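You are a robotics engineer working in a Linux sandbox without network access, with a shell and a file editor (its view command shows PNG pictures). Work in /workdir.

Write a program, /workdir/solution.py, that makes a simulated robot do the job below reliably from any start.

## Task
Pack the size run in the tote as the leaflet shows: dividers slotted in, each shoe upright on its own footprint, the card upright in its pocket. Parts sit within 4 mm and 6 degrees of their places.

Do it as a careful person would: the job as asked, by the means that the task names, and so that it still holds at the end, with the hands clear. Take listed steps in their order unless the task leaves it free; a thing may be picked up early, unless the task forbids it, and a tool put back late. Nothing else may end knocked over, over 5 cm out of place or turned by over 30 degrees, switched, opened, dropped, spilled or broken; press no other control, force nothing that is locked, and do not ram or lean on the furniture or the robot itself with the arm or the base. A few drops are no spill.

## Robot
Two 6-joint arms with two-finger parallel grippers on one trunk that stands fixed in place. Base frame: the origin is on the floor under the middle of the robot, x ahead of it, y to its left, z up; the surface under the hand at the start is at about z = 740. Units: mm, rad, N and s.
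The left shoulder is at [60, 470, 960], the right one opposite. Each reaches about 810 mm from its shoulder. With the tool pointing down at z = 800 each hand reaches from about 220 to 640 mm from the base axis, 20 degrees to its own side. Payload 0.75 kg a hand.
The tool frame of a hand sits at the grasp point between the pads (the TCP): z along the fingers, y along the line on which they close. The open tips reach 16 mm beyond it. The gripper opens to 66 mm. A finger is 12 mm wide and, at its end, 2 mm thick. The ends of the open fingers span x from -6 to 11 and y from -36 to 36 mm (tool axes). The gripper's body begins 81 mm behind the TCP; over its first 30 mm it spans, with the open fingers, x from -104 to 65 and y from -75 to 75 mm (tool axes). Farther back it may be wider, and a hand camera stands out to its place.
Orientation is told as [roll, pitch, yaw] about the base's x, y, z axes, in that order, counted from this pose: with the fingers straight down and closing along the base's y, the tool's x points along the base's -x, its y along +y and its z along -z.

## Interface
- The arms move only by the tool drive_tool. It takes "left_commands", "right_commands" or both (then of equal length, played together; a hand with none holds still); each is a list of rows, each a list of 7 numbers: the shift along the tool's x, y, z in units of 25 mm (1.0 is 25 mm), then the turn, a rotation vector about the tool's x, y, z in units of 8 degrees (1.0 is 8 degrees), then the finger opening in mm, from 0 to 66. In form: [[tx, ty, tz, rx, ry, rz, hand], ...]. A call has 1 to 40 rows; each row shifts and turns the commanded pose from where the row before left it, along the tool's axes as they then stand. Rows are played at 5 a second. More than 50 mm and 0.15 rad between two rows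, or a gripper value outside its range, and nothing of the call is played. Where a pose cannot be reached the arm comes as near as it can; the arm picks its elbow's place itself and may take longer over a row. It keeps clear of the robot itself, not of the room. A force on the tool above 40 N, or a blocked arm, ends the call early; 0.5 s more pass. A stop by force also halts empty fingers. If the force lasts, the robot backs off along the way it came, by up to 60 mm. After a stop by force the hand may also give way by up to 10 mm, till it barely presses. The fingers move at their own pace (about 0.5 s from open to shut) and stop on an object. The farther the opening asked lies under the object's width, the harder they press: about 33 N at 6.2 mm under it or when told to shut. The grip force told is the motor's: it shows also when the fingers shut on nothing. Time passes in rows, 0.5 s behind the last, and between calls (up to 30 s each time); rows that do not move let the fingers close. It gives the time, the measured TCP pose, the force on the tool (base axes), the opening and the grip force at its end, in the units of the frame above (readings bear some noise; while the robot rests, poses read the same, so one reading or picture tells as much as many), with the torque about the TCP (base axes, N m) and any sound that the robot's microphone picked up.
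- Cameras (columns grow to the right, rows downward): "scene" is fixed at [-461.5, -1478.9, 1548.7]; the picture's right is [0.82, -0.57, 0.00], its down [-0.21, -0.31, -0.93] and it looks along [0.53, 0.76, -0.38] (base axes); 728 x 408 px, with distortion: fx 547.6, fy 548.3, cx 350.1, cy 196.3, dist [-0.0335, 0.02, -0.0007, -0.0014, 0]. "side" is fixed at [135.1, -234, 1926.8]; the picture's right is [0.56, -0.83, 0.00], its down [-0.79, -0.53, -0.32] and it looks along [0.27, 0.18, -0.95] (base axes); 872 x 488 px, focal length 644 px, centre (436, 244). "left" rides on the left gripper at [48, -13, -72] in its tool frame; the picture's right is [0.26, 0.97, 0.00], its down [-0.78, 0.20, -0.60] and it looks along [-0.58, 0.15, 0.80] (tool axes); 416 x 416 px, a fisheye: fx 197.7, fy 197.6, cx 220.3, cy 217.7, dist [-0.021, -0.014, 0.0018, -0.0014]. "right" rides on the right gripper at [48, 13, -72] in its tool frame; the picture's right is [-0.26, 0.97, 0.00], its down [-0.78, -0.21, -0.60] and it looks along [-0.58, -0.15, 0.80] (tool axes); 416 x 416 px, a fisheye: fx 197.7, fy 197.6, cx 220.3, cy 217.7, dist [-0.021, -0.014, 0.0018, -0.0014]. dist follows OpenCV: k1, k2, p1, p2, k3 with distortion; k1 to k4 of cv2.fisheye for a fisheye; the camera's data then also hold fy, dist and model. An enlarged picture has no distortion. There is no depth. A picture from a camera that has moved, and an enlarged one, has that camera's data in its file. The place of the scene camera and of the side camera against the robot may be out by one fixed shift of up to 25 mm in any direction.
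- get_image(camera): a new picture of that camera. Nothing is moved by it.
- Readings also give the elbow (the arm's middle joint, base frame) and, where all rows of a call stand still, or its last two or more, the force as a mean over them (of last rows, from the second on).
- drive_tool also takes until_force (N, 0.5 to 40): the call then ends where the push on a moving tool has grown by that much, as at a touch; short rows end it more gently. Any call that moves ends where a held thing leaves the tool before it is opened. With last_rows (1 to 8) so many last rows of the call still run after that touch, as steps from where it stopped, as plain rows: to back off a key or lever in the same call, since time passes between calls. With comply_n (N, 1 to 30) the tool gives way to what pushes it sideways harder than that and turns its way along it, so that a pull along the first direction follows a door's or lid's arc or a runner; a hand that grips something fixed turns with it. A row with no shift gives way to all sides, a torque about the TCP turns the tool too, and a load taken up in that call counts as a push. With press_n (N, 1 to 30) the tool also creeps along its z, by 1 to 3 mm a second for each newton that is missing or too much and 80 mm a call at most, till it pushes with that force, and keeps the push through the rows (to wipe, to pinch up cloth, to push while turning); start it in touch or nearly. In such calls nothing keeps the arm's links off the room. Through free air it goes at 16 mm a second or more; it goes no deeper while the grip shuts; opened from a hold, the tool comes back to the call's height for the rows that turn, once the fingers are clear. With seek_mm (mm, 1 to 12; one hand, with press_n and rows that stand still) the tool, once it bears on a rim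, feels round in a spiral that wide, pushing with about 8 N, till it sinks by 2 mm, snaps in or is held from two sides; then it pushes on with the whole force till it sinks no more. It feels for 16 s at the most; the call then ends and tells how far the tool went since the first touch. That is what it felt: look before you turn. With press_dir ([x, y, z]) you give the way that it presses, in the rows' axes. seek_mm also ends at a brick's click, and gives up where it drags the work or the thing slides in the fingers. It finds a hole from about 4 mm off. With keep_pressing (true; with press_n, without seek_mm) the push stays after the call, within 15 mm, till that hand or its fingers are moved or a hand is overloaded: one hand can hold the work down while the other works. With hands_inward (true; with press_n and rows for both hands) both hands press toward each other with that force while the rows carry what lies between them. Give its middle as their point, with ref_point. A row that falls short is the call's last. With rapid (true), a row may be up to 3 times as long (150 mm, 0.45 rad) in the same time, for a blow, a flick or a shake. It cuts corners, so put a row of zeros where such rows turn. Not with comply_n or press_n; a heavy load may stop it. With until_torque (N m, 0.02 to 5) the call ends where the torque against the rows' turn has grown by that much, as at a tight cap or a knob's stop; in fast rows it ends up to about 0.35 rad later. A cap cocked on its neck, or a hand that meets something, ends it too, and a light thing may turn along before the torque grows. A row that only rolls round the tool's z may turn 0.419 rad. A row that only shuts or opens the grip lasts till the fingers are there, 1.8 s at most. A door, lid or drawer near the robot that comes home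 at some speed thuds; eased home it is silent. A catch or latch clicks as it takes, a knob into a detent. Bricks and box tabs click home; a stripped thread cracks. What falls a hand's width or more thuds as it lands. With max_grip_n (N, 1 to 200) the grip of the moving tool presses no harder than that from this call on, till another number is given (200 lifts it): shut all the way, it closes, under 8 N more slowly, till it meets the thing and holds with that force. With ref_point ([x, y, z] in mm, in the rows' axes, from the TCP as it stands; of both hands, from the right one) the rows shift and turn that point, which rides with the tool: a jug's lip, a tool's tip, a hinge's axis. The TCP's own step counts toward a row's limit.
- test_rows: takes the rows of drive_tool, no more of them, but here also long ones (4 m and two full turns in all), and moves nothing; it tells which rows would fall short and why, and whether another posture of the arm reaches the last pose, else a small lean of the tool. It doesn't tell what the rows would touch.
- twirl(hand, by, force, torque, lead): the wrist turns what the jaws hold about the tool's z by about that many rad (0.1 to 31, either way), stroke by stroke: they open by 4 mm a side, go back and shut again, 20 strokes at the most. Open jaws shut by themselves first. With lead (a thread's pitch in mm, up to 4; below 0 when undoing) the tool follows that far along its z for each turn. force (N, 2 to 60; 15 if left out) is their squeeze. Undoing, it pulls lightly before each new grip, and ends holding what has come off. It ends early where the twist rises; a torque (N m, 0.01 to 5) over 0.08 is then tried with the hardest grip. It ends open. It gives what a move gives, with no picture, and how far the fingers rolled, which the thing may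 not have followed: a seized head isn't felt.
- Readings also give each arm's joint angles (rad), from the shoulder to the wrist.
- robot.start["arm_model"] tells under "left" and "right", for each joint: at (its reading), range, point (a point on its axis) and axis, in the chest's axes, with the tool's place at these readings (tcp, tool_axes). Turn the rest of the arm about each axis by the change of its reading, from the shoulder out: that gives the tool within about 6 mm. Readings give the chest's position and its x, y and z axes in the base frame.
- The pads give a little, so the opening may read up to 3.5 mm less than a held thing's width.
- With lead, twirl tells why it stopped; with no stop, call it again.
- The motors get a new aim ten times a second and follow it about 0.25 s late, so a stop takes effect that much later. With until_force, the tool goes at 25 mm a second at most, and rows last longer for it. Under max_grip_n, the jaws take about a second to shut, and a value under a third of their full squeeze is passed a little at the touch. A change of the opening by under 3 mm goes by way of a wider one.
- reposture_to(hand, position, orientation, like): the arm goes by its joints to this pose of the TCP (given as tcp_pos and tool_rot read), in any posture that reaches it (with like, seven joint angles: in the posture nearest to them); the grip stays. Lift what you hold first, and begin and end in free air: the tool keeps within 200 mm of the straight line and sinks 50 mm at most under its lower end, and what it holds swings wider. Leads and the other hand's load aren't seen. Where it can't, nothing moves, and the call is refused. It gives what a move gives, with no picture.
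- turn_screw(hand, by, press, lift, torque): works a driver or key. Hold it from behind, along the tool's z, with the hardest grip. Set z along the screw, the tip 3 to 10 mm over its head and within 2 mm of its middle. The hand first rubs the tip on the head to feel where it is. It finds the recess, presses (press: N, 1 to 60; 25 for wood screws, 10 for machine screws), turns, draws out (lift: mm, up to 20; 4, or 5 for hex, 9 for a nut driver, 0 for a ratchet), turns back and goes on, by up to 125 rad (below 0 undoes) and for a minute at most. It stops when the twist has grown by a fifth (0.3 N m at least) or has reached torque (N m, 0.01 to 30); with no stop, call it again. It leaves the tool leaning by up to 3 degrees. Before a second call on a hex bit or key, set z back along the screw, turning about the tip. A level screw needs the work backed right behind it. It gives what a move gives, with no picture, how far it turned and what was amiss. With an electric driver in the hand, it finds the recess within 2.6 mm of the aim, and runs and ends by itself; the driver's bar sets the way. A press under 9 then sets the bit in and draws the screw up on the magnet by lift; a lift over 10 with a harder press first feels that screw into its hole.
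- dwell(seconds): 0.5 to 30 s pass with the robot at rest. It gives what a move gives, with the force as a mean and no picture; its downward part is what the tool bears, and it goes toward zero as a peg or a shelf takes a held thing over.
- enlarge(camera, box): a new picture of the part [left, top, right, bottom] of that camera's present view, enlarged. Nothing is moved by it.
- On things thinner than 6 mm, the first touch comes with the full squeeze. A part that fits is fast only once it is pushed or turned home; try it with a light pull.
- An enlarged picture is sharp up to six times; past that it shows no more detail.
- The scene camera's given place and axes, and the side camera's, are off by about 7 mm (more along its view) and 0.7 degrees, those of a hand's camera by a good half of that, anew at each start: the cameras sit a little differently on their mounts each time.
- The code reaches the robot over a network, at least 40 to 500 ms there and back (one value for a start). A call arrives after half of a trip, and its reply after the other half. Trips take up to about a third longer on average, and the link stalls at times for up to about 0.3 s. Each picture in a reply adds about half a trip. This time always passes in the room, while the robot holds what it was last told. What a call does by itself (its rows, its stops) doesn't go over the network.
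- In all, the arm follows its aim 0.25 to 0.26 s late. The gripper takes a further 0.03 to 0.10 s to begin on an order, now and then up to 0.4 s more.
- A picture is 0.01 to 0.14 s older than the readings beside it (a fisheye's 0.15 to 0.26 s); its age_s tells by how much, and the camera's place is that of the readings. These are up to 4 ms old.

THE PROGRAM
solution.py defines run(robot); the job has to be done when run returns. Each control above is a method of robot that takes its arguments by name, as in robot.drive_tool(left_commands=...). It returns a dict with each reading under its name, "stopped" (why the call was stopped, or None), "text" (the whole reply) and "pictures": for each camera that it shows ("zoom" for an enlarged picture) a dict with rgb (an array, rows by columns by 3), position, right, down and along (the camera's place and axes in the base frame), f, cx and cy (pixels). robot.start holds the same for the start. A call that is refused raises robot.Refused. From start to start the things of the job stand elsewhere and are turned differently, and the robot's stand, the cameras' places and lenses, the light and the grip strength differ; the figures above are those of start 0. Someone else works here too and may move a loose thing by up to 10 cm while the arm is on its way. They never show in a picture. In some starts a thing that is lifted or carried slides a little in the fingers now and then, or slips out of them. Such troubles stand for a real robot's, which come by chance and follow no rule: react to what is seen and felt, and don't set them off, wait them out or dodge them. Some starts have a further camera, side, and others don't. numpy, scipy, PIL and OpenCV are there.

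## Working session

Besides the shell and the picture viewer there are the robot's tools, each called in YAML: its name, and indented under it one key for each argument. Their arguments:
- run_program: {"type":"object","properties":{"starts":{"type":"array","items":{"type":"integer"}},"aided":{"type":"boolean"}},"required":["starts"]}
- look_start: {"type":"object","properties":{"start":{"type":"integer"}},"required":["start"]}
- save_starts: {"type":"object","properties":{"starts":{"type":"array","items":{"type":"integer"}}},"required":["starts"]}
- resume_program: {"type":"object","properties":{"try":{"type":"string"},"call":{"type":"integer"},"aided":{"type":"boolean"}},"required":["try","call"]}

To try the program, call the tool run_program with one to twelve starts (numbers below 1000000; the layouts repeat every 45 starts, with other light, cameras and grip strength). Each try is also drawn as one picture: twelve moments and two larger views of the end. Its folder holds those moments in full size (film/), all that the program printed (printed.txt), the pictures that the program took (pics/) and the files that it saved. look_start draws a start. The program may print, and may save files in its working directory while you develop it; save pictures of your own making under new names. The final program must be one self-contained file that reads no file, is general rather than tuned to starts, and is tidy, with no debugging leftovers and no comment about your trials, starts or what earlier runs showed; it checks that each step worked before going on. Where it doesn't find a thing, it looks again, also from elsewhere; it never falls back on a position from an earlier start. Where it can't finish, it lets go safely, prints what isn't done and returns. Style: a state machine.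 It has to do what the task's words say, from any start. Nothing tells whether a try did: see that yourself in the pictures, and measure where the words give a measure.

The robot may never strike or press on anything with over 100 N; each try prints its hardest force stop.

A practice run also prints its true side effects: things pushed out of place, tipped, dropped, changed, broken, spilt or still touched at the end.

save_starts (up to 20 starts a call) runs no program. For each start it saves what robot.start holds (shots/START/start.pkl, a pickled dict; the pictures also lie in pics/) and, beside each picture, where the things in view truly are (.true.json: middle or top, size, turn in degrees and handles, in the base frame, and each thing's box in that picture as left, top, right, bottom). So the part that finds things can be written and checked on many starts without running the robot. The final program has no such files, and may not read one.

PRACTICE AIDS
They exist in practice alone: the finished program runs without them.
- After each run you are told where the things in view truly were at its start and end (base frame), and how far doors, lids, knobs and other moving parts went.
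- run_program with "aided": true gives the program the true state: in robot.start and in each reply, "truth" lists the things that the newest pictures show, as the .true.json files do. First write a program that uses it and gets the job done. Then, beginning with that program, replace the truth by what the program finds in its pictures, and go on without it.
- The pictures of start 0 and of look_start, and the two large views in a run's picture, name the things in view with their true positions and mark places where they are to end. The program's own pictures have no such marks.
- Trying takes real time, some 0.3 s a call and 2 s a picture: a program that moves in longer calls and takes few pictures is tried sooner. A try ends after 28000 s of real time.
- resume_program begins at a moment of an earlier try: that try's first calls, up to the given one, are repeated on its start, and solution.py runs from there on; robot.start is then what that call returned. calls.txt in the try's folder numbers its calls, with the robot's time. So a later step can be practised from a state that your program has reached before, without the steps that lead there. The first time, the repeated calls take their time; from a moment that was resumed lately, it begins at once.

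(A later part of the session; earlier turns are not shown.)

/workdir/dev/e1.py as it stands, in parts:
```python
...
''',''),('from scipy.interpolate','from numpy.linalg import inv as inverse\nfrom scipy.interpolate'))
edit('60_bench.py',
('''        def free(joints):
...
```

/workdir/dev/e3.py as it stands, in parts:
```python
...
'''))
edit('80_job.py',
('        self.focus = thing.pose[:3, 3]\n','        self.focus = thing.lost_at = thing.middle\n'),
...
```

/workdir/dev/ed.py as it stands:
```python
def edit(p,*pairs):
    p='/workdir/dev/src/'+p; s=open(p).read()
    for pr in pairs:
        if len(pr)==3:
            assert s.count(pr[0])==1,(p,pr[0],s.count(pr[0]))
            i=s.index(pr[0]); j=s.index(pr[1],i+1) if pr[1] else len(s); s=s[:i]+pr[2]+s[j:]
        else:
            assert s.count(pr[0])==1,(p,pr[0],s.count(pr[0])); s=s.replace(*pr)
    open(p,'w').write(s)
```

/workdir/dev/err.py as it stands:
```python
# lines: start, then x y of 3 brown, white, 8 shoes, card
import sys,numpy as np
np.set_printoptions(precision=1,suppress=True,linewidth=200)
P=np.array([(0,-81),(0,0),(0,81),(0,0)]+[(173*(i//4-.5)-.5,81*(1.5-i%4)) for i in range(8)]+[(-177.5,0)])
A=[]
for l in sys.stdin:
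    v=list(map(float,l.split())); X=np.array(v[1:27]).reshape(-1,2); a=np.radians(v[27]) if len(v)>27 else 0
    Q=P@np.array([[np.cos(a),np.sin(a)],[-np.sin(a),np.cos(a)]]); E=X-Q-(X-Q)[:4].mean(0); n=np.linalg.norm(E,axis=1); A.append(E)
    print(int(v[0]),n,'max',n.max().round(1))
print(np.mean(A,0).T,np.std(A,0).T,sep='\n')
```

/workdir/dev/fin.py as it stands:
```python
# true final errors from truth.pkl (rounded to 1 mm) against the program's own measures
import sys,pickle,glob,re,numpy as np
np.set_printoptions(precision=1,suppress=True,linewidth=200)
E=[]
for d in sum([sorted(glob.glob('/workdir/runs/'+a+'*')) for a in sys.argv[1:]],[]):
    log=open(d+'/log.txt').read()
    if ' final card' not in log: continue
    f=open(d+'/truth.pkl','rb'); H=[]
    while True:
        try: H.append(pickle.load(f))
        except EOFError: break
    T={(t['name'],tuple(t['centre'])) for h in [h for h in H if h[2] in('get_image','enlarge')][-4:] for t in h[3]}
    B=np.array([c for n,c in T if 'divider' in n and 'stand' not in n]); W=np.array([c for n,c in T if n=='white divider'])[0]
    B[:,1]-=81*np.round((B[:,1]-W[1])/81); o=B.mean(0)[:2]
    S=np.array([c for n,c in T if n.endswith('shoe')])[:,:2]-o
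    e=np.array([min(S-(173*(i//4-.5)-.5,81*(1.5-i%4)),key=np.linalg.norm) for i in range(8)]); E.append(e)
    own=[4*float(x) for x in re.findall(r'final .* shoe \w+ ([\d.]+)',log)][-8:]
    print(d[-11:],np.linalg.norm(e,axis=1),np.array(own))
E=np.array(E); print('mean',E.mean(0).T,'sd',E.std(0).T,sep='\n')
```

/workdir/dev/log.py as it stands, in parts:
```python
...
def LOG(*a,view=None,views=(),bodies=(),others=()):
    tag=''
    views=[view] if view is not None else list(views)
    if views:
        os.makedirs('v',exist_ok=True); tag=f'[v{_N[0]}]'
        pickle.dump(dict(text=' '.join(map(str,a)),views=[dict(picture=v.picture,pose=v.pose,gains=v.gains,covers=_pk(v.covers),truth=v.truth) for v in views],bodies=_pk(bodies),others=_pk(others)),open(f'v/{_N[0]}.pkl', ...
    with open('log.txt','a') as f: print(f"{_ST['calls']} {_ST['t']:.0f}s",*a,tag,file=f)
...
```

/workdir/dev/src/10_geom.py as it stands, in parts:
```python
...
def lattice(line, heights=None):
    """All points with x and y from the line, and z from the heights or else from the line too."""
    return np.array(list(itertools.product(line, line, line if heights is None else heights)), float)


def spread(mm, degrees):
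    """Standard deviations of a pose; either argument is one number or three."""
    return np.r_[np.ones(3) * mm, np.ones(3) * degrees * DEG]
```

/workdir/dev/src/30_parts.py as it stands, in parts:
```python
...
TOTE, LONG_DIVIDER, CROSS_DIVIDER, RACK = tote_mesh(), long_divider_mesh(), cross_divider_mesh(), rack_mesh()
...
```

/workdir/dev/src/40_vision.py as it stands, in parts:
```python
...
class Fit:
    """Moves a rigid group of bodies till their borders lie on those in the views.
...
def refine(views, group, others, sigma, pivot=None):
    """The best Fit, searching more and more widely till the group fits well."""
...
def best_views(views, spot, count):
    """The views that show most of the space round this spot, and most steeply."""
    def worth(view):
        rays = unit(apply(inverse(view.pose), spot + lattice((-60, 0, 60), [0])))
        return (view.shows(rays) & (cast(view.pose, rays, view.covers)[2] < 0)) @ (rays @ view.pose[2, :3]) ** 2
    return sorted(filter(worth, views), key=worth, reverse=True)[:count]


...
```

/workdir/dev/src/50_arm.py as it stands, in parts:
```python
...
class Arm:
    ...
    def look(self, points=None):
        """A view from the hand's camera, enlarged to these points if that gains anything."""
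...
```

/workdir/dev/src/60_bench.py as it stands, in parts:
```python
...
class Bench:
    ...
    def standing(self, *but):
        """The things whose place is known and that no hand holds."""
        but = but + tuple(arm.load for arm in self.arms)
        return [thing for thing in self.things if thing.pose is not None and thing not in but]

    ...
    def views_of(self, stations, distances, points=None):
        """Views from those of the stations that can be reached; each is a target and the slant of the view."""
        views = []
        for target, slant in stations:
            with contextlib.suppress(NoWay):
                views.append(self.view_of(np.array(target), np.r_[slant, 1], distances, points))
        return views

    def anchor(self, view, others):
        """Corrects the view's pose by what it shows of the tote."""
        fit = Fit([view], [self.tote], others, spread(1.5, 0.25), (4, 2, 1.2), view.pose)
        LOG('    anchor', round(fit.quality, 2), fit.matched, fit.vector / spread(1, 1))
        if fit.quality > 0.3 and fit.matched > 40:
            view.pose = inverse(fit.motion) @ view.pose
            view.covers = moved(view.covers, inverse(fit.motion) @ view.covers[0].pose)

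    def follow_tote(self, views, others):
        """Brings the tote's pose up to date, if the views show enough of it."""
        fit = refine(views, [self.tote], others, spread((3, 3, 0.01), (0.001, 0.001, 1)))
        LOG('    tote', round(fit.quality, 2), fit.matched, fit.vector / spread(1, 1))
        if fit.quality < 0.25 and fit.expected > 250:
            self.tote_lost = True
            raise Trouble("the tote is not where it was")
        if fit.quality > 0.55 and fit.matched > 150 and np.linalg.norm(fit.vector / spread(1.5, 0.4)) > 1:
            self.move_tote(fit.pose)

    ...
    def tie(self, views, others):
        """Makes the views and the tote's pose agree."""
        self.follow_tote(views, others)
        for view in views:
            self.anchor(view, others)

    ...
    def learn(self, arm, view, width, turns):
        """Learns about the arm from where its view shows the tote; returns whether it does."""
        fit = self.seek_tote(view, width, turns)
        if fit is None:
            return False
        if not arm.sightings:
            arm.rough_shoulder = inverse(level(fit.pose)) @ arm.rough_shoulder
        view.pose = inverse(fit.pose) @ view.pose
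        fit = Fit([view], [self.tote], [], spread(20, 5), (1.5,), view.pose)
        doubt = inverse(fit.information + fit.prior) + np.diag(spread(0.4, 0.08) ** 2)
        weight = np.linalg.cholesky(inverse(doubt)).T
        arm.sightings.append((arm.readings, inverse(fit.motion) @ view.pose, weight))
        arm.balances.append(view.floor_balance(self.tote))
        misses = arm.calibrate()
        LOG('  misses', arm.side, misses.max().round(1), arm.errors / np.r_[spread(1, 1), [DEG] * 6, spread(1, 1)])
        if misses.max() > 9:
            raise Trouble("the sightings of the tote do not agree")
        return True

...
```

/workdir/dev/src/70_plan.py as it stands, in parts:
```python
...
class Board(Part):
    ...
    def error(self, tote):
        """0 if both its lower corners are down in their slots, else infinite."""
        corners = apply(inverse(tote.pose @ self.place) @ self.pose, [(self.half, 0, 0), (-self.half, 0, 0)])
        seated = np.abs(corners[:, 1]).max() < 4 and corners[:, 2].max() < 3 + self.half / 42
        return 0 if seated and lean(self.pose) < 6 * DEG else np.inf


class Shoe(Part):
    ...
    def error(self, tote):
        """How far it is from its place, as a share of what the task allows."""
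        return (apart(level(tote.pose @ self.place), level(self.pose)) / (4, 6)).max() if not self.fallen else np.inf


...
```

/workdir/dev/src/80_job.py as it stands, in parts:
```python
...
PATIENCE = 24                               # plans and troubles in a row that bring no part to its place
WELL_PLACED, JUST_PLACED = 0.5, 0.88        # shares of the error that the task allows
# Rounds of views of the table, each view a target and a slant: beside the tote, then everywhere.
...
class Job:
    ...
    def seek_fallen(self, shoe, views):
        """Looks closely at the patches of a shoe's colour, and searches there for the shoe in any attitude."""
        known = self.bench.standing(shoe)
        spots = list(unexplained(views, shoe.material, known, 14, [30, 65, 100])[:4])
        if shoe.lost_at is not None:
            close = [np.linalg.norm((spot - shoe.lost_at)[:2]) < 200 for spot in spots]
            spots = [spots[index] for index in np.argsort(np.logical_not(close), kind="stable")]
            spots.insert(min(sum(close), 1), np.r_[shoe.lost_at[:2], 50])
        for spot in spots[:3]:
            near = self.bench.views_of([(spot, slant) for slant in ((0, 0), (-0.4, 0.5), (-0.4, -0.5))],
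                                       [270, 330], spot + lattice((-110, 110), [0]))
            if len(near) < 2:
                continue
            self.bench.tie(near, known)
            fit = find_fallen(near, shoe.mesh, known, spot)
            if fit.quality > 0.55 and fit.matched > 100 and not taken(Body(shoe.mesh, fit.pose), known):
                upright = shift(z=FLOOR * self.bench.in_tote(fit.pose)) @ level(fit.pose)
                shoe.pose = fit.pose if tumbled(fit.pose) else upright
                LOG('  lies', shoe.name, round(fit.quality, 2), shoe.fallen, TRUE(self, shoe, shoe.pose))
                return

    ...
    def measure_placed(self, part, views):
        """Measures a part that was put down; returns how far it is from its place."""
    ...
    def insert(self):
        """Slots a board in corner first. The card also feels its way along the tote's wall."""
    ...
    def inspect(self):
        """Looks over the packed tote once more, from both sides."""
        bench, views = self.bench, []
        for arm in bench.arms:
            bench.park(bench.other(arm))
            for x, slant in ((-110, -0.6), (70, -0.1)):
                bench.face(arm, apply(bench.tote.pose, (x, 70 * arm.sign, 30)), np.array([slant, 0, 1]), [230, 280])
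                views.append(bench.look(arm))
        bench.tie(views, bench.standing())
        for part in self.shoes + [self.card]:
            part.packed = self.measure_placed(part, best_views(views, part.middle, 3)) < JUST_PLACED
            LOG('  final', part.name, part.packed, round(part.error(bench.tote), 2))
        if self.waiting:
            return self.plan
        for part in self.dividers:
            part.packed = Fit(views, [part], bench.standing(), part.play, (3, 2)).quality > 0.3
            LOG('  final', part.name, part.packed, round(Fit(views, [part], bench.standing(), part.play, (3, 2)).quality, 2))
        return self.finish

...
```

```bash
cd /workdir/dev && cat > /tmp/e.py <<'EOF'
import sys; sys.path.insert(0,'/workdir/dev')
from ed import edit
edit('60_bench.py',
('''    def anchor(self, view, others):
''','''    def close_views(self, spot):
        """Enlarged views of the spot from three sides."""
        return self.views_of([(spot, slant) for slant in ((0, 0), (-0.4, 0.5), (-0.4, -0.5))],
                             [270, 330], spot + lattice((-110, 110), [0]))

    @property
    def landmarks(self):
        """The tote with the dividers that are seated in it."""
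        return [self.tote] + [thing for thing in self.standing()
                              if thing.mesh in (LONG_DIVIDER, CROSS_DIVIDER) and thing.packed]

    def anchor(self, view, others):
'''),
('Fit([view], [self.tote], others, spread(1.5, 0.25), (4, 2, 1.2), view.pose)','Fit([view], self.landmarks, others, spread(1.0, 0.2), (4, 2, 1.2), view.pose)'),
('refine(views, [self.tote], others, spread((3, 3, 0.01)','refine(views, self.landmarks, others, spread((3, 3, 0.01)'),
(' and fit.matched > 150 and np.linalg.norm(fit.vector / spread(1.5, 0.4)) > 1:',' and fit.matched > 150:'),
('misses.max() > 9','misses.max() > 7'))
edit('80_job.py',
('''            near = self.bench.views_of([(spot, slant) for slant in ((0, 0), (-0.4, 0.5), (-0.4, -0.5))],
                                       [270, 330], spot + lattice((-110, 110), [0]))
''','''            near = self.bench.close_views(spot)
'''),
('''"""Looks over the packed tote once more, from both sides."""''','''"""Looks over the packed tote once more, from both sides, and closely at what seems out of place."""'''),
('''            LOG('  final', part.name, part.packed, round(part.error(bench.tote), 2))
''','''            LOG('  final', part.name, part.packed, round(part.error(bench.tote), 2))
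'''),
('''        if self.waiting:
            return self.plan
        for part in self.dividers:
            part.packed = Fit(views, [part], bench.standing(), part.play, (3, 2)).quality > 0.3
''','''        for part in self.waiting:
            near = bench.close_views(part.middle)
            bench.tie(near, bench.standing())
            part.packed = self.measure_placed(part, near) < JUST_PLACED
            LOG('  second look', part.name, part.packed, round(part.error(bench.tote), 2))
        if self.waiting:
            return self.plan
        for part in self.dividers:
            part.packed = Fit(views, [part], bench.standing(), part.play, (3, 2)).quality > 0.3
'''),
('best_views(views, part.middle, 3)) < JUST_PLACED','best_views(views, part.middle, 3)) < 0.75 * JUST_PLACED'))
EOF
python3 /tmp/e.py; grep -n "def inspect" -A28 src/80_job.py | grep -v LOG; ls ../runs/032_start24/s ../runs/032_start27/s ../runs/032_start21/s ../runs/032_start30/s ../runs/032_start22/s ../runs/031_start902/s| tr '\n' ' '; grep -h "== inspect" ../runs/032_start{21,22,24,27,30}/log.txt ../runs/031_start902/log.txt; grep -h " final .*divider" ../runs/03[12]*/log.txt | awk '{print $NF}' | sort -n | head -8 | tr '\n' ' '
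```

```text
379:    def inspect(self):
380-        """Looks over the packed tote once more, from both sides, and closely at what seems out of place."""
381-        bench, views = self.bench, []
382-        for arm in bench.arms:
383-            bench.park(bench.other(arm))
384-            for x, slant in ((-110, -0.6), (70, -0.1)):
385-                bench.face(arm, apply(bench.tote.pose, (x, 70 * arm.sign, 30)), np.array([slant, 0, 1]), [230, 280])
386-                views.append(bench.look(arm))
387-        bench.tie(views, bench.standing())
388-        for part in self.shoes + [self.card]:
389-            part.packed = self.measure_placed(part, best_views(views, part.middle, 3)) < 0.75 * JUST_PLACED
391-        for part in self.waiting:
392-            near = bench.close_views(part.middle)
393-            bench.tie(near, bench.standing())
394-            part.packed = self.measure_placed(part, near) < JUST_PLACED
396-        if self.waiting:
397-            return self.plan
398-        for part in self.dividers:
399-            part.packed = Fit(views, [part], bench.standing(), part.play, (3, 2)).quality > 0.3
401-        return self.finish
402-
403-    def recover(self):
404-        """Brings both hands into free air after a trouble, and finds the state to go on from."""
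405-        bench = self.bench
406-        for arm in bench.arms:
407-            if arm.load and not arm.feels():
../runs/031_start902/s: 120.pkl 208.pkl 285.pkl 337.pkl 400.pkl 442.pkl 490.pkl 530.pkl 577.pkl 624.pkl 673.pkl 699.pkl 711.pkl 757.pkl 803.pkl 841.pkl 887.pkl 943.pkl  ../runs/032_start21/s: 119.pkl 194.pkl 266.pkl 340.pkl 392.pkl 439.pkl 482.pkl 533.pkl 576.pkl 618.pkl 667.pkl 707.pkl 755.pkl 797.pkl 835.pkl 885.pkl 942.pkl  ../runs/032_start22/s: 1021.pkl 1056.pkl 1101.pkl 1144.pkl 117.pkl 1188.pkl 1232.pkl 1296.pkl 193.pkl 265.pkl 336.pkl 403.pkl 453.pkl 487.pkl 540.pkl 566.pkl 573.pkl 610.pkl 650.pkl 699.pkl 738.pkl 784.pkl 835.pkl 879.pkl 919.pkl 966.pkl  ../runs/032_start24/s: 1013.pkl 1055.pkl 1069.pkl 1112.pkl 119.pkl 182.pkl 262.pkl 327.pkl 396.pkl 441.pkl 490.pkl 529.pkl 579.pkl 626.pkl 670.pkl 713.pkl 755.pkl 794.pkl 840.pkl 897.pkl 911.pkl 954.pkl 999.pkl  ../runs/032_start27/s: 1008.pkl 1068.pkl 1082.pkl 1133.pkl 116.pkl 185.pkl 250.pkl 312.pkl 376.pkl 423.pkl 463.pkl 516.pkl 549.pkl 596.pkl 649.pkl 692.pkl 742.pkl 785.pkl 828.pkl 870.pkl 922.pkl 966.pkl  ../runs/032_start30/s: 1041.pkl 1092.pkl 120.pkl 190.pkl 263.pkl 323.pkl 369.pkl 409.pkl 445.pkl 482.pkl 526.pkl 568.pkl 601.pkl 644.pkl 689.pkl 747.pkl 789.pkl 826.pkl 866.pkl 900.pkl 950.pkl 997.pkl 942 1407s == inspect card 
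1296 1969s == inspect card 
897 1459s == inspect card 
999 1629s == inspect right green shoe 
1055 1728s == inspect right green shoe 
1112 1826s == inspect left green shoe 
1068 1512s == inspect card 
1133 1606s == inspect left green shoe 
1092 1746s == inspect card 
943 1245s == inspect card 
0.44 0.58 0.59 0.59 0.6 0.63 0.64 0.65 
```

```bash
cd /workdir/dev && cat > /tmp/e.py <<'EOF'
import sys; sys.path.insert(0,'/workdir/dev')
from ed import edit
edit('80_job.py',
('< 0.75 * JUST_PLACED','< DOUBTFUL'),
('WELL_PLACED, JUST_PLACED = 0.5, 0.88        # shares','WELL_PLACED, DOUBTFUL, JUST_PLACED = 0.5, 0.7, 0.88         # shares'),
('near = bench.close_views(part.middle)','near = bench.close_views(part.middle) or views'))
EOF
python3 /tmp/e.py; echo "DOUBTFUL=-1" > x_look.py; ./build.sh dev/x_look.py
```

```text
2171 solution.py
```

run_program:
  starts: [24,27,67,48,56,58,50,52]
  aided: true

```text
start 24: the program ran to its end; ended at 1951 s after 1133 calls; force stops 0; side effects: none; picture: runs/033_start24/film.png
truly, at the start (base frame, mm): brown divider middle [519.0, 78.0, 776.0], turned 5.0 degrees; brown divider middle [516.0, 114.0, 776.0], turned 5.0 degrees; brown divider middle [513.0, 149.0, 776.0], turned 5.0 degrees; white divider middle [510.0, 185.0, 776.0], turned 5.0 degrees; pink shoe middle [289.0, -457.0, 771.0], turned -93.0 degrees; pink shoe middle [517.0, -375.0, 771.0], turned -98.0 degrees; yellow shoe middle [313.0, 308.0, 773.0], turned -150.0 degrees; yellow shoe middle [448.0, -630.0, 773.0], turned -11.0 degrees; green shoe middle [317.0, -368.0, 775.0], turned -91.0 degrees; green shoe middle [493.0, -488.0, 775.0], turned 98.0 degrees; red shoe middle [286.0, -590.0, 778.0], turned 61.0 degrees;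 red shoe middle [556.0, 322.0, 777.0], turned -38.0 degrees; size run card middle [235.0, 149.0, 776.0], turned -83.0 degrees; shoe strap middle [317.0, 301.0, 790.0], turned to -0.0 degrees (shut 0.0, open 110.0); card stand middle [234.0, 149.0, 751.0], turned -83.0 degrees; grooved tote middle [391.0, -150.0, 776.0], turned -90.0 degrees
truly, at the end (base frame, mm): brown divider middle [396.0, -229.0, 774.0], turned 0.0 degrees; brown divider middle [396.0, -148.0, 774.0], turned 180.0 degrees; brown divider middle [397.0, -65.0, 774.0], turned 0.0 degrees; white divider middle [396.0, -147.0, 774.0], turned -90.0 degrees; pink shoe middle [308.0, -25.0, 775.0], turned -90.0 degrees; pink shoe middle [311.0, -106.0, 775.0], turned -90.0 degrees; yellow shoe middle [309.0, -188.0, 777.0], turned -90.0 degrees; yellow shoe middle [310.0, -268.0, 777.0], turned -90.0 degrees; green shoe middle [483.0, -25.0, 779.0], turned -90.0 degrees; green shoe middle [483.0, -105.0, 779.0], turned -90.0 degrees; red shoe middle [483.0, -187.0, 781.0], turned -90.0 degrees; red shoe middle [483.0, -268.0, 781.0], turned -90.0 degrees; size run card middle [220.0, -148.0, 800.0], turned 90.0 degrees; shoe strap middle [318.0, -268.0, 794.0], turned to -0.0 degrees (shut 0.0, open 110.0); shoe strap middle [491.0, -268.0, 800.0], turned to -0.0 degrees (shut 0.0, open 110.0); shoe strap middle [316.0, -188.0, 794.0], turned to -0.0 degrees (shut 0.0, open 110.0)
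truly, parts that move: shoe strap turns from 0 (shut) to 110 (open) degrees: -0 at the start, -0 to -0 on the way, -0 at the end; shoe strap turns from 0 (shut) to 110 (open) degrees: -0 at the start, -0 to -0 on the way, -0 at the end; shoe strap turns from 0 (shut) to 110 (open) degrees: -0 at the start, -0 to -0 on the way, -0 at the end; shoe strap turns from 0 (shut) to 110 (open) degrees: -0 at the start, -0 to -0 on the way, -0 at the end; shoe strap turns from 0 (shut) to 110 (open) degrees: -0 at the start, -0 to -0 on the way, -0 at the end; shoe strap turns from 0 (shut) to 110 (open) degrees: -0 at the start, -0 to -0 on the way, -0 at the end; shoe strap turns from 0 (shut) to 110 (open) degrees: -0 at the start, -0 to -0 on the way, -0 at the end; shoe strap turns from 0 (shut) to 110 (open) degrees: -0 at the start, -0 to -0 on the way, -0 at the end
The tote is packed.

start 27: the program ran to its end; ended at 1615 s after 1029 calls; force stops 0; side effects: none; picture: runs/033_start27/film.png
truly, at the start (base frame, mm): brown divider middle [507.0, 187.0, 776.0], turned 4.0 degrees; brown divider middle [504.0, 223.0, 776.0], turned 4.0 degrees; brown divider middle [502.0, 259.0, 776.0], turned 4.0 degrees; white divider middle [499.0, 295.0, 776.0], turned 4.0 degrees; pink shoe middle [275.0, -401.0, 771.0], turned 78.0 degrees; pink shoe middle [491.0, -294.0, 771.0], turned -102.0 degrees; yellow shoe middle [321.0, 461.0, 773.0], turned -135.0 degrees; yellow shoe middle [495.0, -514.0, 773.0], turned 138.0 degrees; green shoe middle [276.0, -282.0, 775.0], turned -107.0 degrees; green shoe middle [468.0, -391.0, 775.0], turned 92.0 degrees; red shoe middle [304.0, -591.0, 778.0], turned 35.0 degrees; red shoe middle [481.0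, 486.0, 777.0], turned -21.0 degrees; size run card middle [239.0, 207.0, 776.0], turned -118.0 degrees; grooved tote middle [391.0, -50.0, 776.0], turned -90.0 degrees; shoe strap middle [485.0, 493.0, 796.0], turned to -0.0 degrees (shut 0.0, open 110.0); shoe strap middle [326.0, 456.0, 790.0], turned to -0.0 degrees (shut 0.0, open 110.0)
truly, at the end (base frame, mm): brown divider middle [395.0, -130.0, 774.0], turned -180.0 degrees; brown divider middle [395.0, -50.0, 774.0], turned 0.0 degrees; brown divider middle [395.0, 31.0, 774.0], turned 0.0 degrees; white divider middle [395.0, -50.0, 774.0], turned -90.0 degrees; pink shoe middle [307.0, 71.0, 775.0], turned -90.0 degrees; pink shoe middle [308.0, -9.0, 775.0], turned -90.0 degrees; yellow shoe middle [309.0, -91.0, 777.0], turned -90.0 degrees; yellow shoe middle [307.0, -173.0, 777.0], turned -90.0 degrees; green shoe middle [480.0, 72.0, 779.0], turned -90.0 degrees; green shoe middle [481.0, -8.0, 779.0], turned -90.0 degrees; red shoe middle [480.0, -91.0, 781.0], turned -90.0 degrees; red shoe middle [481.0, -170.0, 781.0], turned -90.0 degrees; size run card middle [219.0, -50.0, 800.0], turned 90.0 degrees; shoe strap middle [315.0, -173.0, 794.0], turned to -0.0 degrees (shut 0.0, open 110.0); shoe strap middle [489.0, -170.0, 800.0], turned to -0.0 degrees (shut 0.0, open 110.0); divider stand middle [503.0, 241.0, 752.0], turned -87.0 degrees
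truly, parts that move: shoe strap turns from 0 (shut) to 110 (open) degrees: -0 at the start, -0 to -0 on the way, -0 at the end; shoe strap turns from 0 (shut) to 110 (open) degrees: -0 at the start, -0 to -0 on the way, -0 at the end; shoe strap turns from 0 (shut) to 110 (open) degrees: -0 at the start, -0 to -0 on the way, -0 at the end; shoe strap turns from 0 (shut) to 110 (open) degrees: -0 at the start, -0 to -0 on the way, -0 at the end; shoe strap turns from 0 (shut) to 110 (open) degrees: -0 at the start, -0 to -0 on the way, -0 at the end; shoe strap turns from 0 (shut) to 110 (open) degrees: -0 at the start, -0 to -0 on the way, -0 at the end; shoe strap turns from 0 (shut) to 110 (open) degrees: -0 at the start, -0 to -0 on the way, -0 at the end; shoe strap turns from 0 (shut) to 110 (open) degrees: -0 at the start, -0 to -0 on the way, -0 at the end
The tote is packed.

start 67: the program ran to its end; ended at 1918 s after 1314 calls; force stops 0; side effects: none; picture: runs/033_start67/film.png
truly, at the start (base frame, mm): brown divider middle [596.0, 160.0, 776.0], turned -3.0 degrees; brown divider middle [598.0, 196.0, 776.0], turned -3.0 degrees; brown divider middle [599.0, 232.0, 776.0], turned -3.0 degrees; white divider middle [601.0, 268.0, 776.0], turned -3.0 degrees; pink shoe middle [439.0, -418.0, 771.0], turned -85.0 degrees; pink shoe middle [620.0, -283.0, 771.0], turned -99.0 degrees; yellow shoe middle [399.0, 411.0, 773.0], turned 177.0 degrees; yellow shoe middle [654.0, -490.0, 773.0], turned -73.0 degrees; green shoe middle [419.0, -286.0, 775.0], turned -86.0 degrees; green shoe middle [644.0, -374.0, 775.0], turned 93.0 degrees; red shoe middle [455.0, -552.0, 778.0], turned -56.0 degrees; red shoe middle [594.0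, 391.0, 777.0], turned 113.0 degrees; size run card middle [367.0, 196.0, 776.0], turned -92.0 degrees; shoe strap middle [399.0, 404.0, 790.0], turned to -0.0 degrees (shut 0.0, open 110.0); card stand middle [366.0, 196.0, 751.0], turned -92.0 degrees; shoe strap middle [587.0, 388.0, 796.0], turned to -0.0 degrees (shut 0.0, open 110.0)
truly, at the end (base frame, mm): brown divider middle [544.0, -130.0, 774.0], turned 180.0 degrees; brown divider middle [545.0, -50.0, 774.0], turned 0.0 degrees; brown divider middle [546.0, 31.0, 774.0], turned 0.0 degrees; white divider middle [545.0, -50.0, 774.0], turned -90.0 degrees; pink shoe middle [460.0, 71.0, 775.0], turned -91.0 degrees; pink shoe middle [459.0, -8.0, 775.0], turned -90.0 degrees; yellow shoe middle [459.0, -90.0, 777.0], turned -90.0 degrees; yellow shoe middle [457.0, -171.0, 777.0], turned -91.0 degrees; green shoe middle [633.0, 70.0, 779.0], turned -91.0 degrees; green shoe middle [632.0, -9.0, 779.0], turned -90.0 degrees; red shoe middle [630.0, -89.0, 781.0], turned -90.0 degrees; red shoe middle [630.0, -171.0, 781.0], turned -90.0 degrees; size run card middle [368.0, -49.0, 800.0], turned 91.0 degrees; shoe strap middle [465.0, -171.0, 794.0], turned to -0.0 degrees (shut 0.0, open 110.0); card stand middle [368.0, 196.0, 751.0], turned -92.0 degrees; shoe strap middle [467.0, -90.0, 794.0], turned to -0.0 degrees (shut 0.0, open 110.0)
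truly, parts that move: shoe strap turns from 0 (shut) to 110 (open) degrees: -0 at the start, -0 to -0 on the way, -0 at the end; shoe strap turns from 0 (shut) to 110 (open) degrees: -0 at the start, -0 to -0 on the way, -0 at the end; shoe strap turns from 0 (shut) to 110 (open) degrees: -0 at the start, -0 to -0 on the way, -0 at the end; shoe strap turns from 0 (shut) to 110 (open) degrees: -0 at the start, -0 to -0 on the way, -0 at the end; shoe strap turns from 0 (shut) to 110 (open) degrees: -0 at the start, -0 to -0 on the way, -0 at the end; shoe strap turns from 0 (shut) to 110 (open) degrees: -0 at the start, -0 to -0 on the way, -0 at the end; shoe strap turns from 0 (shut) to 110 (open) degrees: -0 at the start, -0 to -0 on the way, -0 at the end; shoe strap turns from 0 (shut) to 110 (open) degrees: -0 at the start, -0 to -0 on the way, -0 at the end
The tote is packed.

start 48: the program ran to its end; ended at 2011 s after 1355 calls; force stops 0; side effects: none; picture: runs/033_start48/film.png
truly, at the start (base frame, mm): brown divider middle [569.0, 266.0, 776.0], turned 2.0 degrees; brown divider middle [568.0, 302.0, 776.0], turned 2.0 degrees; brown divider middle [567.0, 338.0, 776.0], turned 2.0 degrees; white divider middle [566.0, 374.0, 776.0], turned 2.0 degrees; pink shoe middle [369.0, -285.0, 771.0], turned -100.0 degrees; pink shoe middle [582.0, -173.0, 771.0], turned -85.0 degrees; yellow shoe middle [507.0, 519.0, 773.0], turned 4.0 degrees; yellow shoe middle [607.0, -426.0, 773.0], turned -66.0 degrees; green shoe middle [371.0, -186.0, 775.0], turned -92.0 degrees; green shoe middle [561.0, -270.0, 775.0], turned 95.0 degrees; red shoe middle [426.0, -485.0, 778.0], turned -133.0 degrees; red shoe middle [658.0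, 532.0, 777.0], turned 66.0 degrees; size run card middle [344.0, 329.0, 776.0], turned -103.0 degrees; shoe strap middle [506.0, 526.0, 790.0], turned to -0.0 degrees (shut 0.0, open 110.0); card stand middle [343.0, 329.0, 751.0], turned -103.0 degrees; shoe strap middle [379.0, -186.0, 793.0], turned to -0.0 degrees (shut 0.0, open 110.0)
truly, at the end (base frame, mm): brown divider middle [492.0, -30.0, 774.0], turned -1.0 degrees; brown divider middle [493.0, 51.0, 774.0], turned -1.0 degrees; brown divider middle [494.0, 132.0, 774.0], turned -1.0 degrees; white divider middle [493.0, 51.0, 774.0], turned -91.0 degrees; pink shoe middle [408.0, 174.0, 775.0], turned -91.0 degrees; pink shoe middle [406.0, 93.0, 775.0], turned -91.0 degrees; yellow shoe middle [408.0, 11.0, 777.0], turned -91.0 degrees; yellow shoe middle [405.0, -69.0, 777.0], turned -90.0 degrees; green shoe middle [580.0, 173.0, 779.0], turned -91.0 degrees; green shoe middle [578.0, 90.0, 779.0], turned -92.0 degrees; red shoe middle [579.0, 9.0, 781.0], turned -91.0 degrees; red shoe middle [579.0, -71.0, 781.0], turned -90.0 degrees; size run card middle [317.0, 52.0, 800.0], turned 89.0 degrees; card stand middle [348.0, 329.0, 751.0], turned -103.0 degrees; shoe strap middle [415.0, 174.0, 790.0], turned to -0.0 degrees (shut 0.0, open 110.0); divider stand middle [568.0, 319.0, 752.0], turned -88.0 degrees
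truly, parts that move: shoe strap turns from 0 (shut) to 110 (open) degrees: -0 at the start, -0 to -0 on the way, -0 at the end; shoe strap turns from 0 (shut) to 110 (open) degrees: -0 at the start, -0 to -0 on the way, -0 at the end; shoe strap turns from 0 (shut) to 110 (open) degrees: -0 at the start, -0 to -0 on the way, -0 at the end; shoe strap turns from 0 (shut) to 110 (open) degrees: -0 at the start, -0 to -0 on the way, -0 at the end; shoe strap turns from 0 (shut) to 110 (open) degrees: -0 at the start, -0 to -0 on the way, -0 at the end; shoe strap turns from 0 (shut) to 110 (open) degrees: -0 at the start, -0 to -0 on the way, -0 at the end; shoe strap turns from 0 (shut) to 110 (open) degrees: -0 at the start, -0 to -0 on the way, -0 at the end; shoe strap turns from 0 (shut) to 110 (open) degrees: -0 at the start, -0 to -0 on the way, -0 at the end
The tote is packed.

start 56: the program ran to its end; ended at 2025 s after 1331 calls; force stops 0; side effects: none; picture: runs/033_start56/film.png
truly, at the start (base frame, mm): brown divider middle [614.0, 173.0, 776.0], turned 1.0 degrees; brown divider middle [614.0, 209.0, 776.0], turned 1.0 degrees; brown divider middle [613.0, 245.0, 776.0], turned 1.0 degrees; white divider middle [613.0, 281.0, 776.0], turned 1.0 degrees; pink shoe middle [452.0, -389.0, 771.0], turned -76.0 degrees; pink shoe middle [657.0, -286.0, 771.0], turned -99.0 degrees; yellow shoe middle [479.0, 443.0, 773.0], turned -1.0 degrees; yellow shoe middle [652.0, -522.0, 773.0], turned 118.0 degrees; green shoe middle [443.0, -289.0, 775.0], turned -93.0 degrees; green shoe middle [635.0, -387.0, 775.0], turned 99.0 degrees; red shoe middle [455.0, -567.0, 778.0], turned 147.0 degrees; red shoe middle [631.0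, 474.0, 777.0], turned 114.0 degrees; size run card middle [374.0, 203.0, 776.0], turned -102.0 degrees; shoe strap middle [479.0, 450.0, 790.0], turned to -0.0 degrees (shut 0.0, open 110.0); shoe strap middle [450.0, -574.0, 796.0], turned to -0.0 degrees (shut 0.0, open 110.0); shoe strap middle [623.0, 471.0, 796.0], turned to -0.0 degrees (shut 0.0, open 110.0)
truly, at the end (base frame, mm): brown divider middle [544.0, -130.0, 774.0], turned -180.0 degrees; brown divider middle [543.0, -48.0, 774.0], turned 0.0 degrees; brown divider middle [543.0, 33.0, 774.0], turned 0.0 degrees; white divider middle [544.0, -48.0, 774.0], turned -90.0 degrees; pink shoe middle [456.0, 72.0, 775.0], turned -90.0 degrees; pink shoe middle [457.0, -7.0, 775.0], turned -90.0 degrees; yellow shoe middle [456.0, -87.0, 777.0], turned -90.0 degrees; yellow shoe middle [458.0, -171.0, 777.0], turned -90.0 degrees; green shoe middle [631.0, 74.0, 779.0], turned -90.0 degrees; green shoe middle [628.0, -8.0, 779.0], turned -90.0 degrees; red shoe middle [630.0, -88.0, 781.0], turned -90.0 degrees; red shoe middle [630.0, -169.0, 781.0], turned -90.0 degrees; size run card middle [367.0, -48.0, 800.0], turned 90.0 degrees; shoe strap middle [465.0, -171.0, 794.0], turned to -0.0 degrees (shut 0.0, open 110.0); card stand middle [372.0, 205.0, 751.0], turned -103.0 degrees; shoe strap middle [464.0, -87.0, 794.0], turned to -0.0 degrees (shut 0.0, open 110.0)
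truly, parts that move: shoe strap turns from 0 (shut) to 110 (open) degrees: -0 at the start, -0 to -0 on the way, -0 at the end; shoe strap turns from 0 (shut) to 110 (open) degrees: -0 at the start, -0 to -0 on the way, -0 at the end; shoe strap turns from 0 (shut) to 110 (open) degrees: -0 at the start, -0 to -0 on the way, -0 at the end; shoe strap turns from 0 (shut) to 110 (open) degrees: -0 at the start, -0 to -0 on the way, -0 at the end; shoe strap turns from 0 (shut) to 110 (open) degrees: -0 at the start, -0 to -0 on the way, -0 at the end; shoe strap turns from 0 (shut) to 110 (open) degrees: -0 at the start, -0 to -0 on the way, -0 at the end; shoe strap turns from 0 (shut) to 110 (open) degrees: -0 at the start, -0 to -0 on the way, -0 at the end; shoe strap turns from 0 (shut) to 110 (open) degrees: -0 at the start, -0 to -0 on the way, -0 at the end
The tote is packed.

start 58: the program ran to its end; ended at 1509 s after 975 calls; force stops 0; side effects: none; picture: runs/033_start58/film.png
truly, at the start (base frame, mm): brown divider middle [470.0, 80.0, 776.0], turned -5.0 degrees; brown divider middle [473.0, 116.0, 776.0], turned -5.0 degrees; brown divider middle [476.0, 152.0, 776.0], turned -5.0 degrees; white divider middle [479.0, 188.0, 776.0], turned -5.0 degrees; pink shoe middle [326.0, -478.0, 771.0], turned -106.0 degrees; pink shoe middle [492.0, -367.0, 771.0], turned 94.0 degrees; yellow shoe middle [403.0, 323.0, 773.0], turned -31.0 degrees; yellow shoe middle [505.0, -585.0, 773.0], turned 85.0 degrees; green shoe middle [283.0, -373.0, 775.0], turned -99.0 degrees; green shoe middle [500.0, -472.0, 775.0], turned 81.0 degrees; red shoe middle [358.0, -685.0, 778.0], turned -98.0 degrees; red shoe middle [573.0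, 349.0, 777.0], turned 16.0 degrees; size run card middle [231.0, 72.0, 776.0], turned -100.0 degrees; shoe strap middle [407.0, 329.0, 790.0], turned to -0.0 degrees (shut 0.0, open 110.0); divider stand middle [475.0, 134.0, 752.0], turned -95.0 degrees; card stand middle [230.0, 72.0, 751.0], turned -100.0 degrees
truly, at the end (base frame, mm): brown divider middle [395.0, -231.0, 774.0], turned 0.0 degrees; brown divider middle [395.0, -149.0, 774.0], turned -180.0 degrees; brown divider middle [396.0, -68.0, 774.0], turned 0.0 degrees; white divider middle [395.0, -149.0, 774.0], turned -90.0 degrees; pink shoe middle [308.0, -27.0, 775.0], turned -90.0 degrees; pink shoe middle [309.0, -109.0, 775.0], turned -90.0 degrees; yellow shoe middle [309.0, -189.0, 777.0], turned -90.0 degrees; yellow shoe middle [308.0, -271.0, 777.0], turned -90.0 degrees; green shoe middle [482.0, -27.0, 779.0], turned -90.0 degrees; green shoe middle [481.0, -107.0, 779.0], turned -90.0 degrees; red shoe middle [481.0, -190.0, 781.0], turned -90.0 degrees; red shoe middle [483.0, -269.0, 781.0], turned -89.0 degrees; size run card middle [218.0, -149.0, 800.0], turned -91.0 degrees; shoe strap middle [316.0, -271.0, 794.0], turned to -0.0 degrees (shut 0.0, open 110.0); shoe strap middle [491.0, -269.0, 800.0], turned to -0.0 degrees (shut 0.0, open 110.0); shoe strap middle [317.0, -189.0, 794.0], turned to -0.0 degrees (shut 0.0, open 110.0)
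truly, parts that move: shoe strap turns from 0 (shut) to 110 (open) degrees: -0 at the start, -0 to -0 on the way, -0 at the end; shoe strap turns from 0 (shut) to 110 (open) degrees: -0 at the start, -0 to -0 on the way, -0 at the end; shoe strap turns from 0 (shut) to 110 (open) degrees: -0 at the start, -0 to -0 on the way, -0 at the end; shoe strap turns from 0 (shut) to 110 (open) degrees: -0 at the start, -0 to -0 on the way, -0 at the end; shoe strap turns from 0 (shut) to 110 (open) degrees: -0 at the start, -0 to -0 on the way, -0 at the end; shoe strap turns from 0 (shut) to 110 (open) degrees: -0 at the start, -0 to -0 on the way, -0 at the end; shoe strap turns from 0 (shut) to 110 (open) degrees: -0 at the start, -0 to -0 on the way, -0 at the end; shoe strap turns from 0 (shut) to 110 (open) degrees: -0 at the start, -0 to -0 on the way, -0 at the end
The tote is packed.

start 50: the program ran to its end; ended at 2518 s after 1513 calls; force stops 0; side effects: none; picture: runs/033_start50/film.png
truly, at the start (base frame, mm): brown divider middle [538.0, 195.0, 776.0], turned -7.0 degrees; brown divider middle [543.0, 231.0, 776.0], turned -7.0 degrees; brown divider middle [548.0, 267.0, 776.0], turned -7.0 degrees; white divider middle [552.0, 302.0, 776.0], turned -7.0 degrees; pink shoe middle [305.0, -421.0, 771.0], turned -147.0 degrees; pink shoe middle [544.0, -290.0, 771.0], turned 95.0 degrees; yellow shoe middle [329.0, 426.0, 773.0], turned -86.0 degrees; yellow shoe middle [561.0, -535.0, 773.0], turned 49.0 degrees; green shoe middle [338.0, -285.0, 775.0], turned -91.0 degrees; green shoe middle [481.0, -408.0, 775.0], turned 83.0 degrees; red shoe middle [354.0, -576.0, 778.0], turned -81.0 degrees; red shoe middle [593.0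, 459.0, 777.0], turned -15.0 degrees; size run card middle [320.0, 260.0, 776.0], turned -104.0 degrees; grooved tote middle [441.0, -50.0, 776.0], turned -90.0 degrees; shoe strap middle [346.0, -285.0, 793.0], turned to -0.0 degrees (shut 0.0, open 110.0); shoe strap middle [337.0, 427.0, 790.0], turned to -0.0 degrees (shut 0.0, open 110.0)
truly, at the end (base frame, mm): brown divider middle [445.0, -132.0, 774.0], turned -180.0 degrees; brown divider middle [445.0, -51.0, 774.0], turned 0.0 degrees; brown divider middle [445.0, 30.0, 774.0], turned 0.0 degrees; white divider middle [445.0, -51.0, 774.0], turned -90.0 degrees; pink shoe middle [358.0, 69.0, 775.0], turned -90.0 degrees; pink shoe middle [359.0, -12.0, 775.0], turned -90.0 degrees; yellow shoe middle [358.0, -91.0, 777.0], turned -90.0 degrees; yellow shoe middle [359.0, -175.0, 777.0], turned -89.0 degrees; green shoe middle [531.0, 71.0, 779.0], turned -90.0 degrees; green shoe middle [531.0, -10.0, 779.0], turned -90.0 degrees; red shoe middle [532.0, -92.0, 781.0], turned -90.0 degrees; red shoe middle [533.0, -173.0, 781.0], turned -90.0 degrees; size run card middle [268.0, -51.0, 800.0], turned 91.0 degrees; card stand middle [317.0, 261.0, 751.0], turned -105.0 degrees; shoe strap middle [367.0, -175.0, 794.0], turned to -0.0 degrees (shut 0.0, open 110.0); shoe strap middle [542.0, -173.0, 800.0], turned to -0.0 degrees (shut 0.0, open 110.0)
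truly, parts that move: shoe strap turns from 0 (shut) to 110 (open) degrees: -0 at the start, -0 to -0 on the way, -0 at the end; shoe strap turns from 0 (shut) to 110 (open) degrees: -0 at the start, -0 to -0 on the way, -0 at the end; shoe strap turns from 0 (shut) to 110 (open) degrees: -0 at the start, -0 to -0 on the way, -0 at the end; shoe strap turns from 0 (shut) to 110 (open) degrees: -0 at the start, -0 to -0 on the way, -0 at the end; shoe strap turns from 0 (shut) to 110 (open) degrees: -0 at the start, -0 to -0 on the way, -0 at the end; shoe strap turns from 0 (shut) to 110 (open) degrees: -0 at the start, -0 to -0 on the way, -0 at the end; shoe strap turns from 0 (shut) to 110 (open) degrees: -0 at the start, -0 to -0 on the way, -0 at the end; shoe strap turns from 0 (shut) to 110 (open) degrees: -0 at the start, -0 to -0 on the way, -0 at the end
The tote is packed.

start 52: the program ran to its end; ended at 1730 s after 1148 calls; force stops 0; side effects: none; picture: runs/033_start52/film.png
truly, at the start (base frame, mm): brown divider middle [576.0, 149.0, 776.0], turned -7.0 degrees; brown divider middle [580.0, 185.0, 776.0], turned -7.0 degrees; brown divider middle [584.0, 220.0, 776.0], turned -7.0 degrees; white divider middle [588.0, 256.0, 776.0], turned -7.0 degrees; pink shoe middle [361.0, -428.0, 771.0], turned -83.0 degrees; pink shoe middle [577.0, -314.0, 771.0], turned -92.0 degrees; yellow shoe middle [444.0, 378.0, 773.0], turned -110.0 degrees; yellow shoe middle [576.0, -522.0, 773.0], turned -95.0 degrees; green shoe middle [376.0, -336.0, 775.0], turned -83.0 degrees; green shoe middle [585.0, -427.0, 775.0], turned -89.0 degrees; red shoe middle [393.0, -549.0, 778.0], turned 97.0 degrees; red shoe middle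 [653.0, 365.0, 777.0], turned 79.0 degrees; size run card middle [352.0, 135.0, 776.0], turned -122.0 degrees; shoe strap middle [452.0, 376.0, 790.0], turned to -0.0 degrees (shut 0.0, open 110.0); grooved tote middle [491.0, -100.0, 776.0], turned -90.0 degrees; card stand middle [351.0, 136.0, 751.0], turned -122.0 degrees
truly, at the end (base frame, mm): brown divider middle [493.0, -178.0, 774.0], turned -180.0 degrees; brown divider middle [493.0, -97.0, 774.0], turned -180.0 degrees; brown divider middle [492.0, -17.0, 774.0], turned 0.0 degrees; white divider middle [493.0, -97.0, 774.0], turned -90.0 degrees; pink shoe middle [405.0, 23.0, 775.0], turned -90.0 degrees; pink shoe middle [407.0, -56.0, 775.0], turned -90.0 degrees; yellow shoe middle [406.0, -137.0, 777.0], turned -90.0 degrees; yellow shoe middle [406.0, -217.0, 777.0], turned -90.0 degrees; green shoe middle [578.0, 25.0, 779.0], turned -90.0 degrees; green shoe middle [579.0, -57.0, 779.0], turned -90.0 degrees; red shoe middle [580.0, -138.0, 781.0], turned -90.0 degrees; red shoe middle [581.0, -218.0, 781.0], turned -90.0 degrees; size run card middle [316.0, -98.0, 800.0], turned 90.0 degrees; shoe strap middle [414.0, -217.0, 794.0], turned to -0.0 degrees (shut 0.0, open 110.0); shoe strap middle [413.0, -137.0, 794.0], turned to -0.0 degrees (shut 0.0, open 110.0); shoe strap middle [589.0, -219.0, 800.0], turned to -0.0 degrees (shut 0.0, open 110.0)
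truly, parts that move: shoe strap turns from 0 (shut) to 110 (open) degrees: -0 at the start, -0 to -0 on the way, -0 at the end; shoe strap turns from 0 (shut) to 110 (open) degrees: -0 at the start, -0 to -0 on the way, -0 at the end; shoe strap turns from 0 (shut) to 110 (open) degrees: -0 at the start, -0 to -0 on the way, -0 at the end; shoe strap turns from 0 (shut) to 110 (open) degrees: -0 at the start, -0 to -0 on the way, -0 at the end; shoe strap turns from 0 (shut) to 110 (open) degrees: -0 at the start, -0 to -0 on the way, -0 at the end; shoe strap turns from 0 (shut) to 110 (open) degrees: -0 at the start, -0 to -0 on the way, -0 at the end; shoe strap turns from 0 (shut) to 110 (open) degrees: -0 at the start, -0 to -0 on the way, -0 at the end; shoe strap turns from 0 (shut) to 110 (open) degrees: -0 at the start, -0 to -0 on the way, -0 at the end
The tote is packed.
```

```bash
cd /workdir/dev && python3 fin.py 033 2>&1 | tail -40; cd /workdir; grep -E "TROUBLE|Traceback|second look .* False" runs/033*/log.txt | cut -c1-220 | head -40
```

```text
033_start24 [1.5 1.9 0.4 1.1 1.1 1.9 1.1 1.1] [2.6 1.1 1.  1.  2.  2.4 1.6 2.2]
033_start27 [1.2 0.2 1.2 2.  1.  1.2 1.2 1.2] [1.  0.5 1.  1.9 2.1 1.  1.5 0.7]
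033_start48 [2.5 1.5 2.1 1.8 1.1 1.8 1.5 0.5] [1.7 1.3 1.3 1.2 1.7 1.8 0.6 1.2]
033_start50 [1.5 1.8 0.5 2.7 0.5 0.5 1.1 2.1] [1.  0.8 1.2 1.7 1.6 1.  1.  1.8]
033_start52 [1.5 1.5 0.8 1.8 1.1 0.4 1.3 2.4] [1.3 1.5 1.6 1.7 2.5 0.9 0.5 1.6]
033_start56 [1.3 0.9 1.8 2.  1.7 1.5 0.9 0.9] [1.5 0.8 1.4 2.2 1.3 1.5 0.7 1. ]
033_start58 [0.8 0.8 1.1 0.4 1.1 1.8 0.4 2.5] [1.8 0.4 0.7 1.3 1.  1.8 1.  1.7]
033_start67 [2.1 1.6 1.  1.  2.7 1.  1.6 1. ] [1.1 0.7 0.4 1.3 0.8 1.  1.8 0.7]
mean
[[ 0.   0.8  0.5  0.   0.5 -0.1  0.2  0.8]
 [-0.3  0.4  0.4 -0.2  0.3  0.4 -0.1  0.6]]
sd
[[1.2 0.6 0.8 0.9 1.  0.8 0.8 1.1]
 [1.1 0.9 0.7 1.4 0.8 1.1 0.9 0.7]]
runs/033_start24/log.txt:378 634s TROUBLE the cross divider has not gone into its slots  
runs/033_start27/log.txt:541 778s TROUBLE the left arm was stopped: stopped in row 9 (left hand): the held thing left the tool; the commanded pose is now the measured one  
runs/033_start27/log.txt:604 880s TROUBLE the right yellow shoe is not where it was  
runs/033_start48/log.txt:761 1101s TROUBLE the right arm was stopped: stopped in row 9 (right hand): the held thing left the tool; the commanded pose is now the measured one  
runs/033_start48/log.txt:832 1210s TROUBLE the left arm was stopped: stopped in row 9 (left hand): the held thing left the tool; the commanded pose is now the measured one  
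runs/033_start50/log.txt:514 741s TROUBLE the right arm was stopped: stopped in row 9 (right hand): the held thing left the tool; the commanded pose is now the measured one  
runs/033_start50/log.txt:1151 1712s   second look right pink shoe False 0.91 
runs/033_start50/log.txt:1291 2018s   second look right pink shoe False 1.02 
runs/033_start56/log.txt:764 1108s TROUBLE the right pink shoe is not where it was  
runs/033_start58/log.txt:462 702s TROUBLE the left arm was stopped: stopped in row 9 (left hand): the held thing left the tool; the commanded pose is now the measured one  
```

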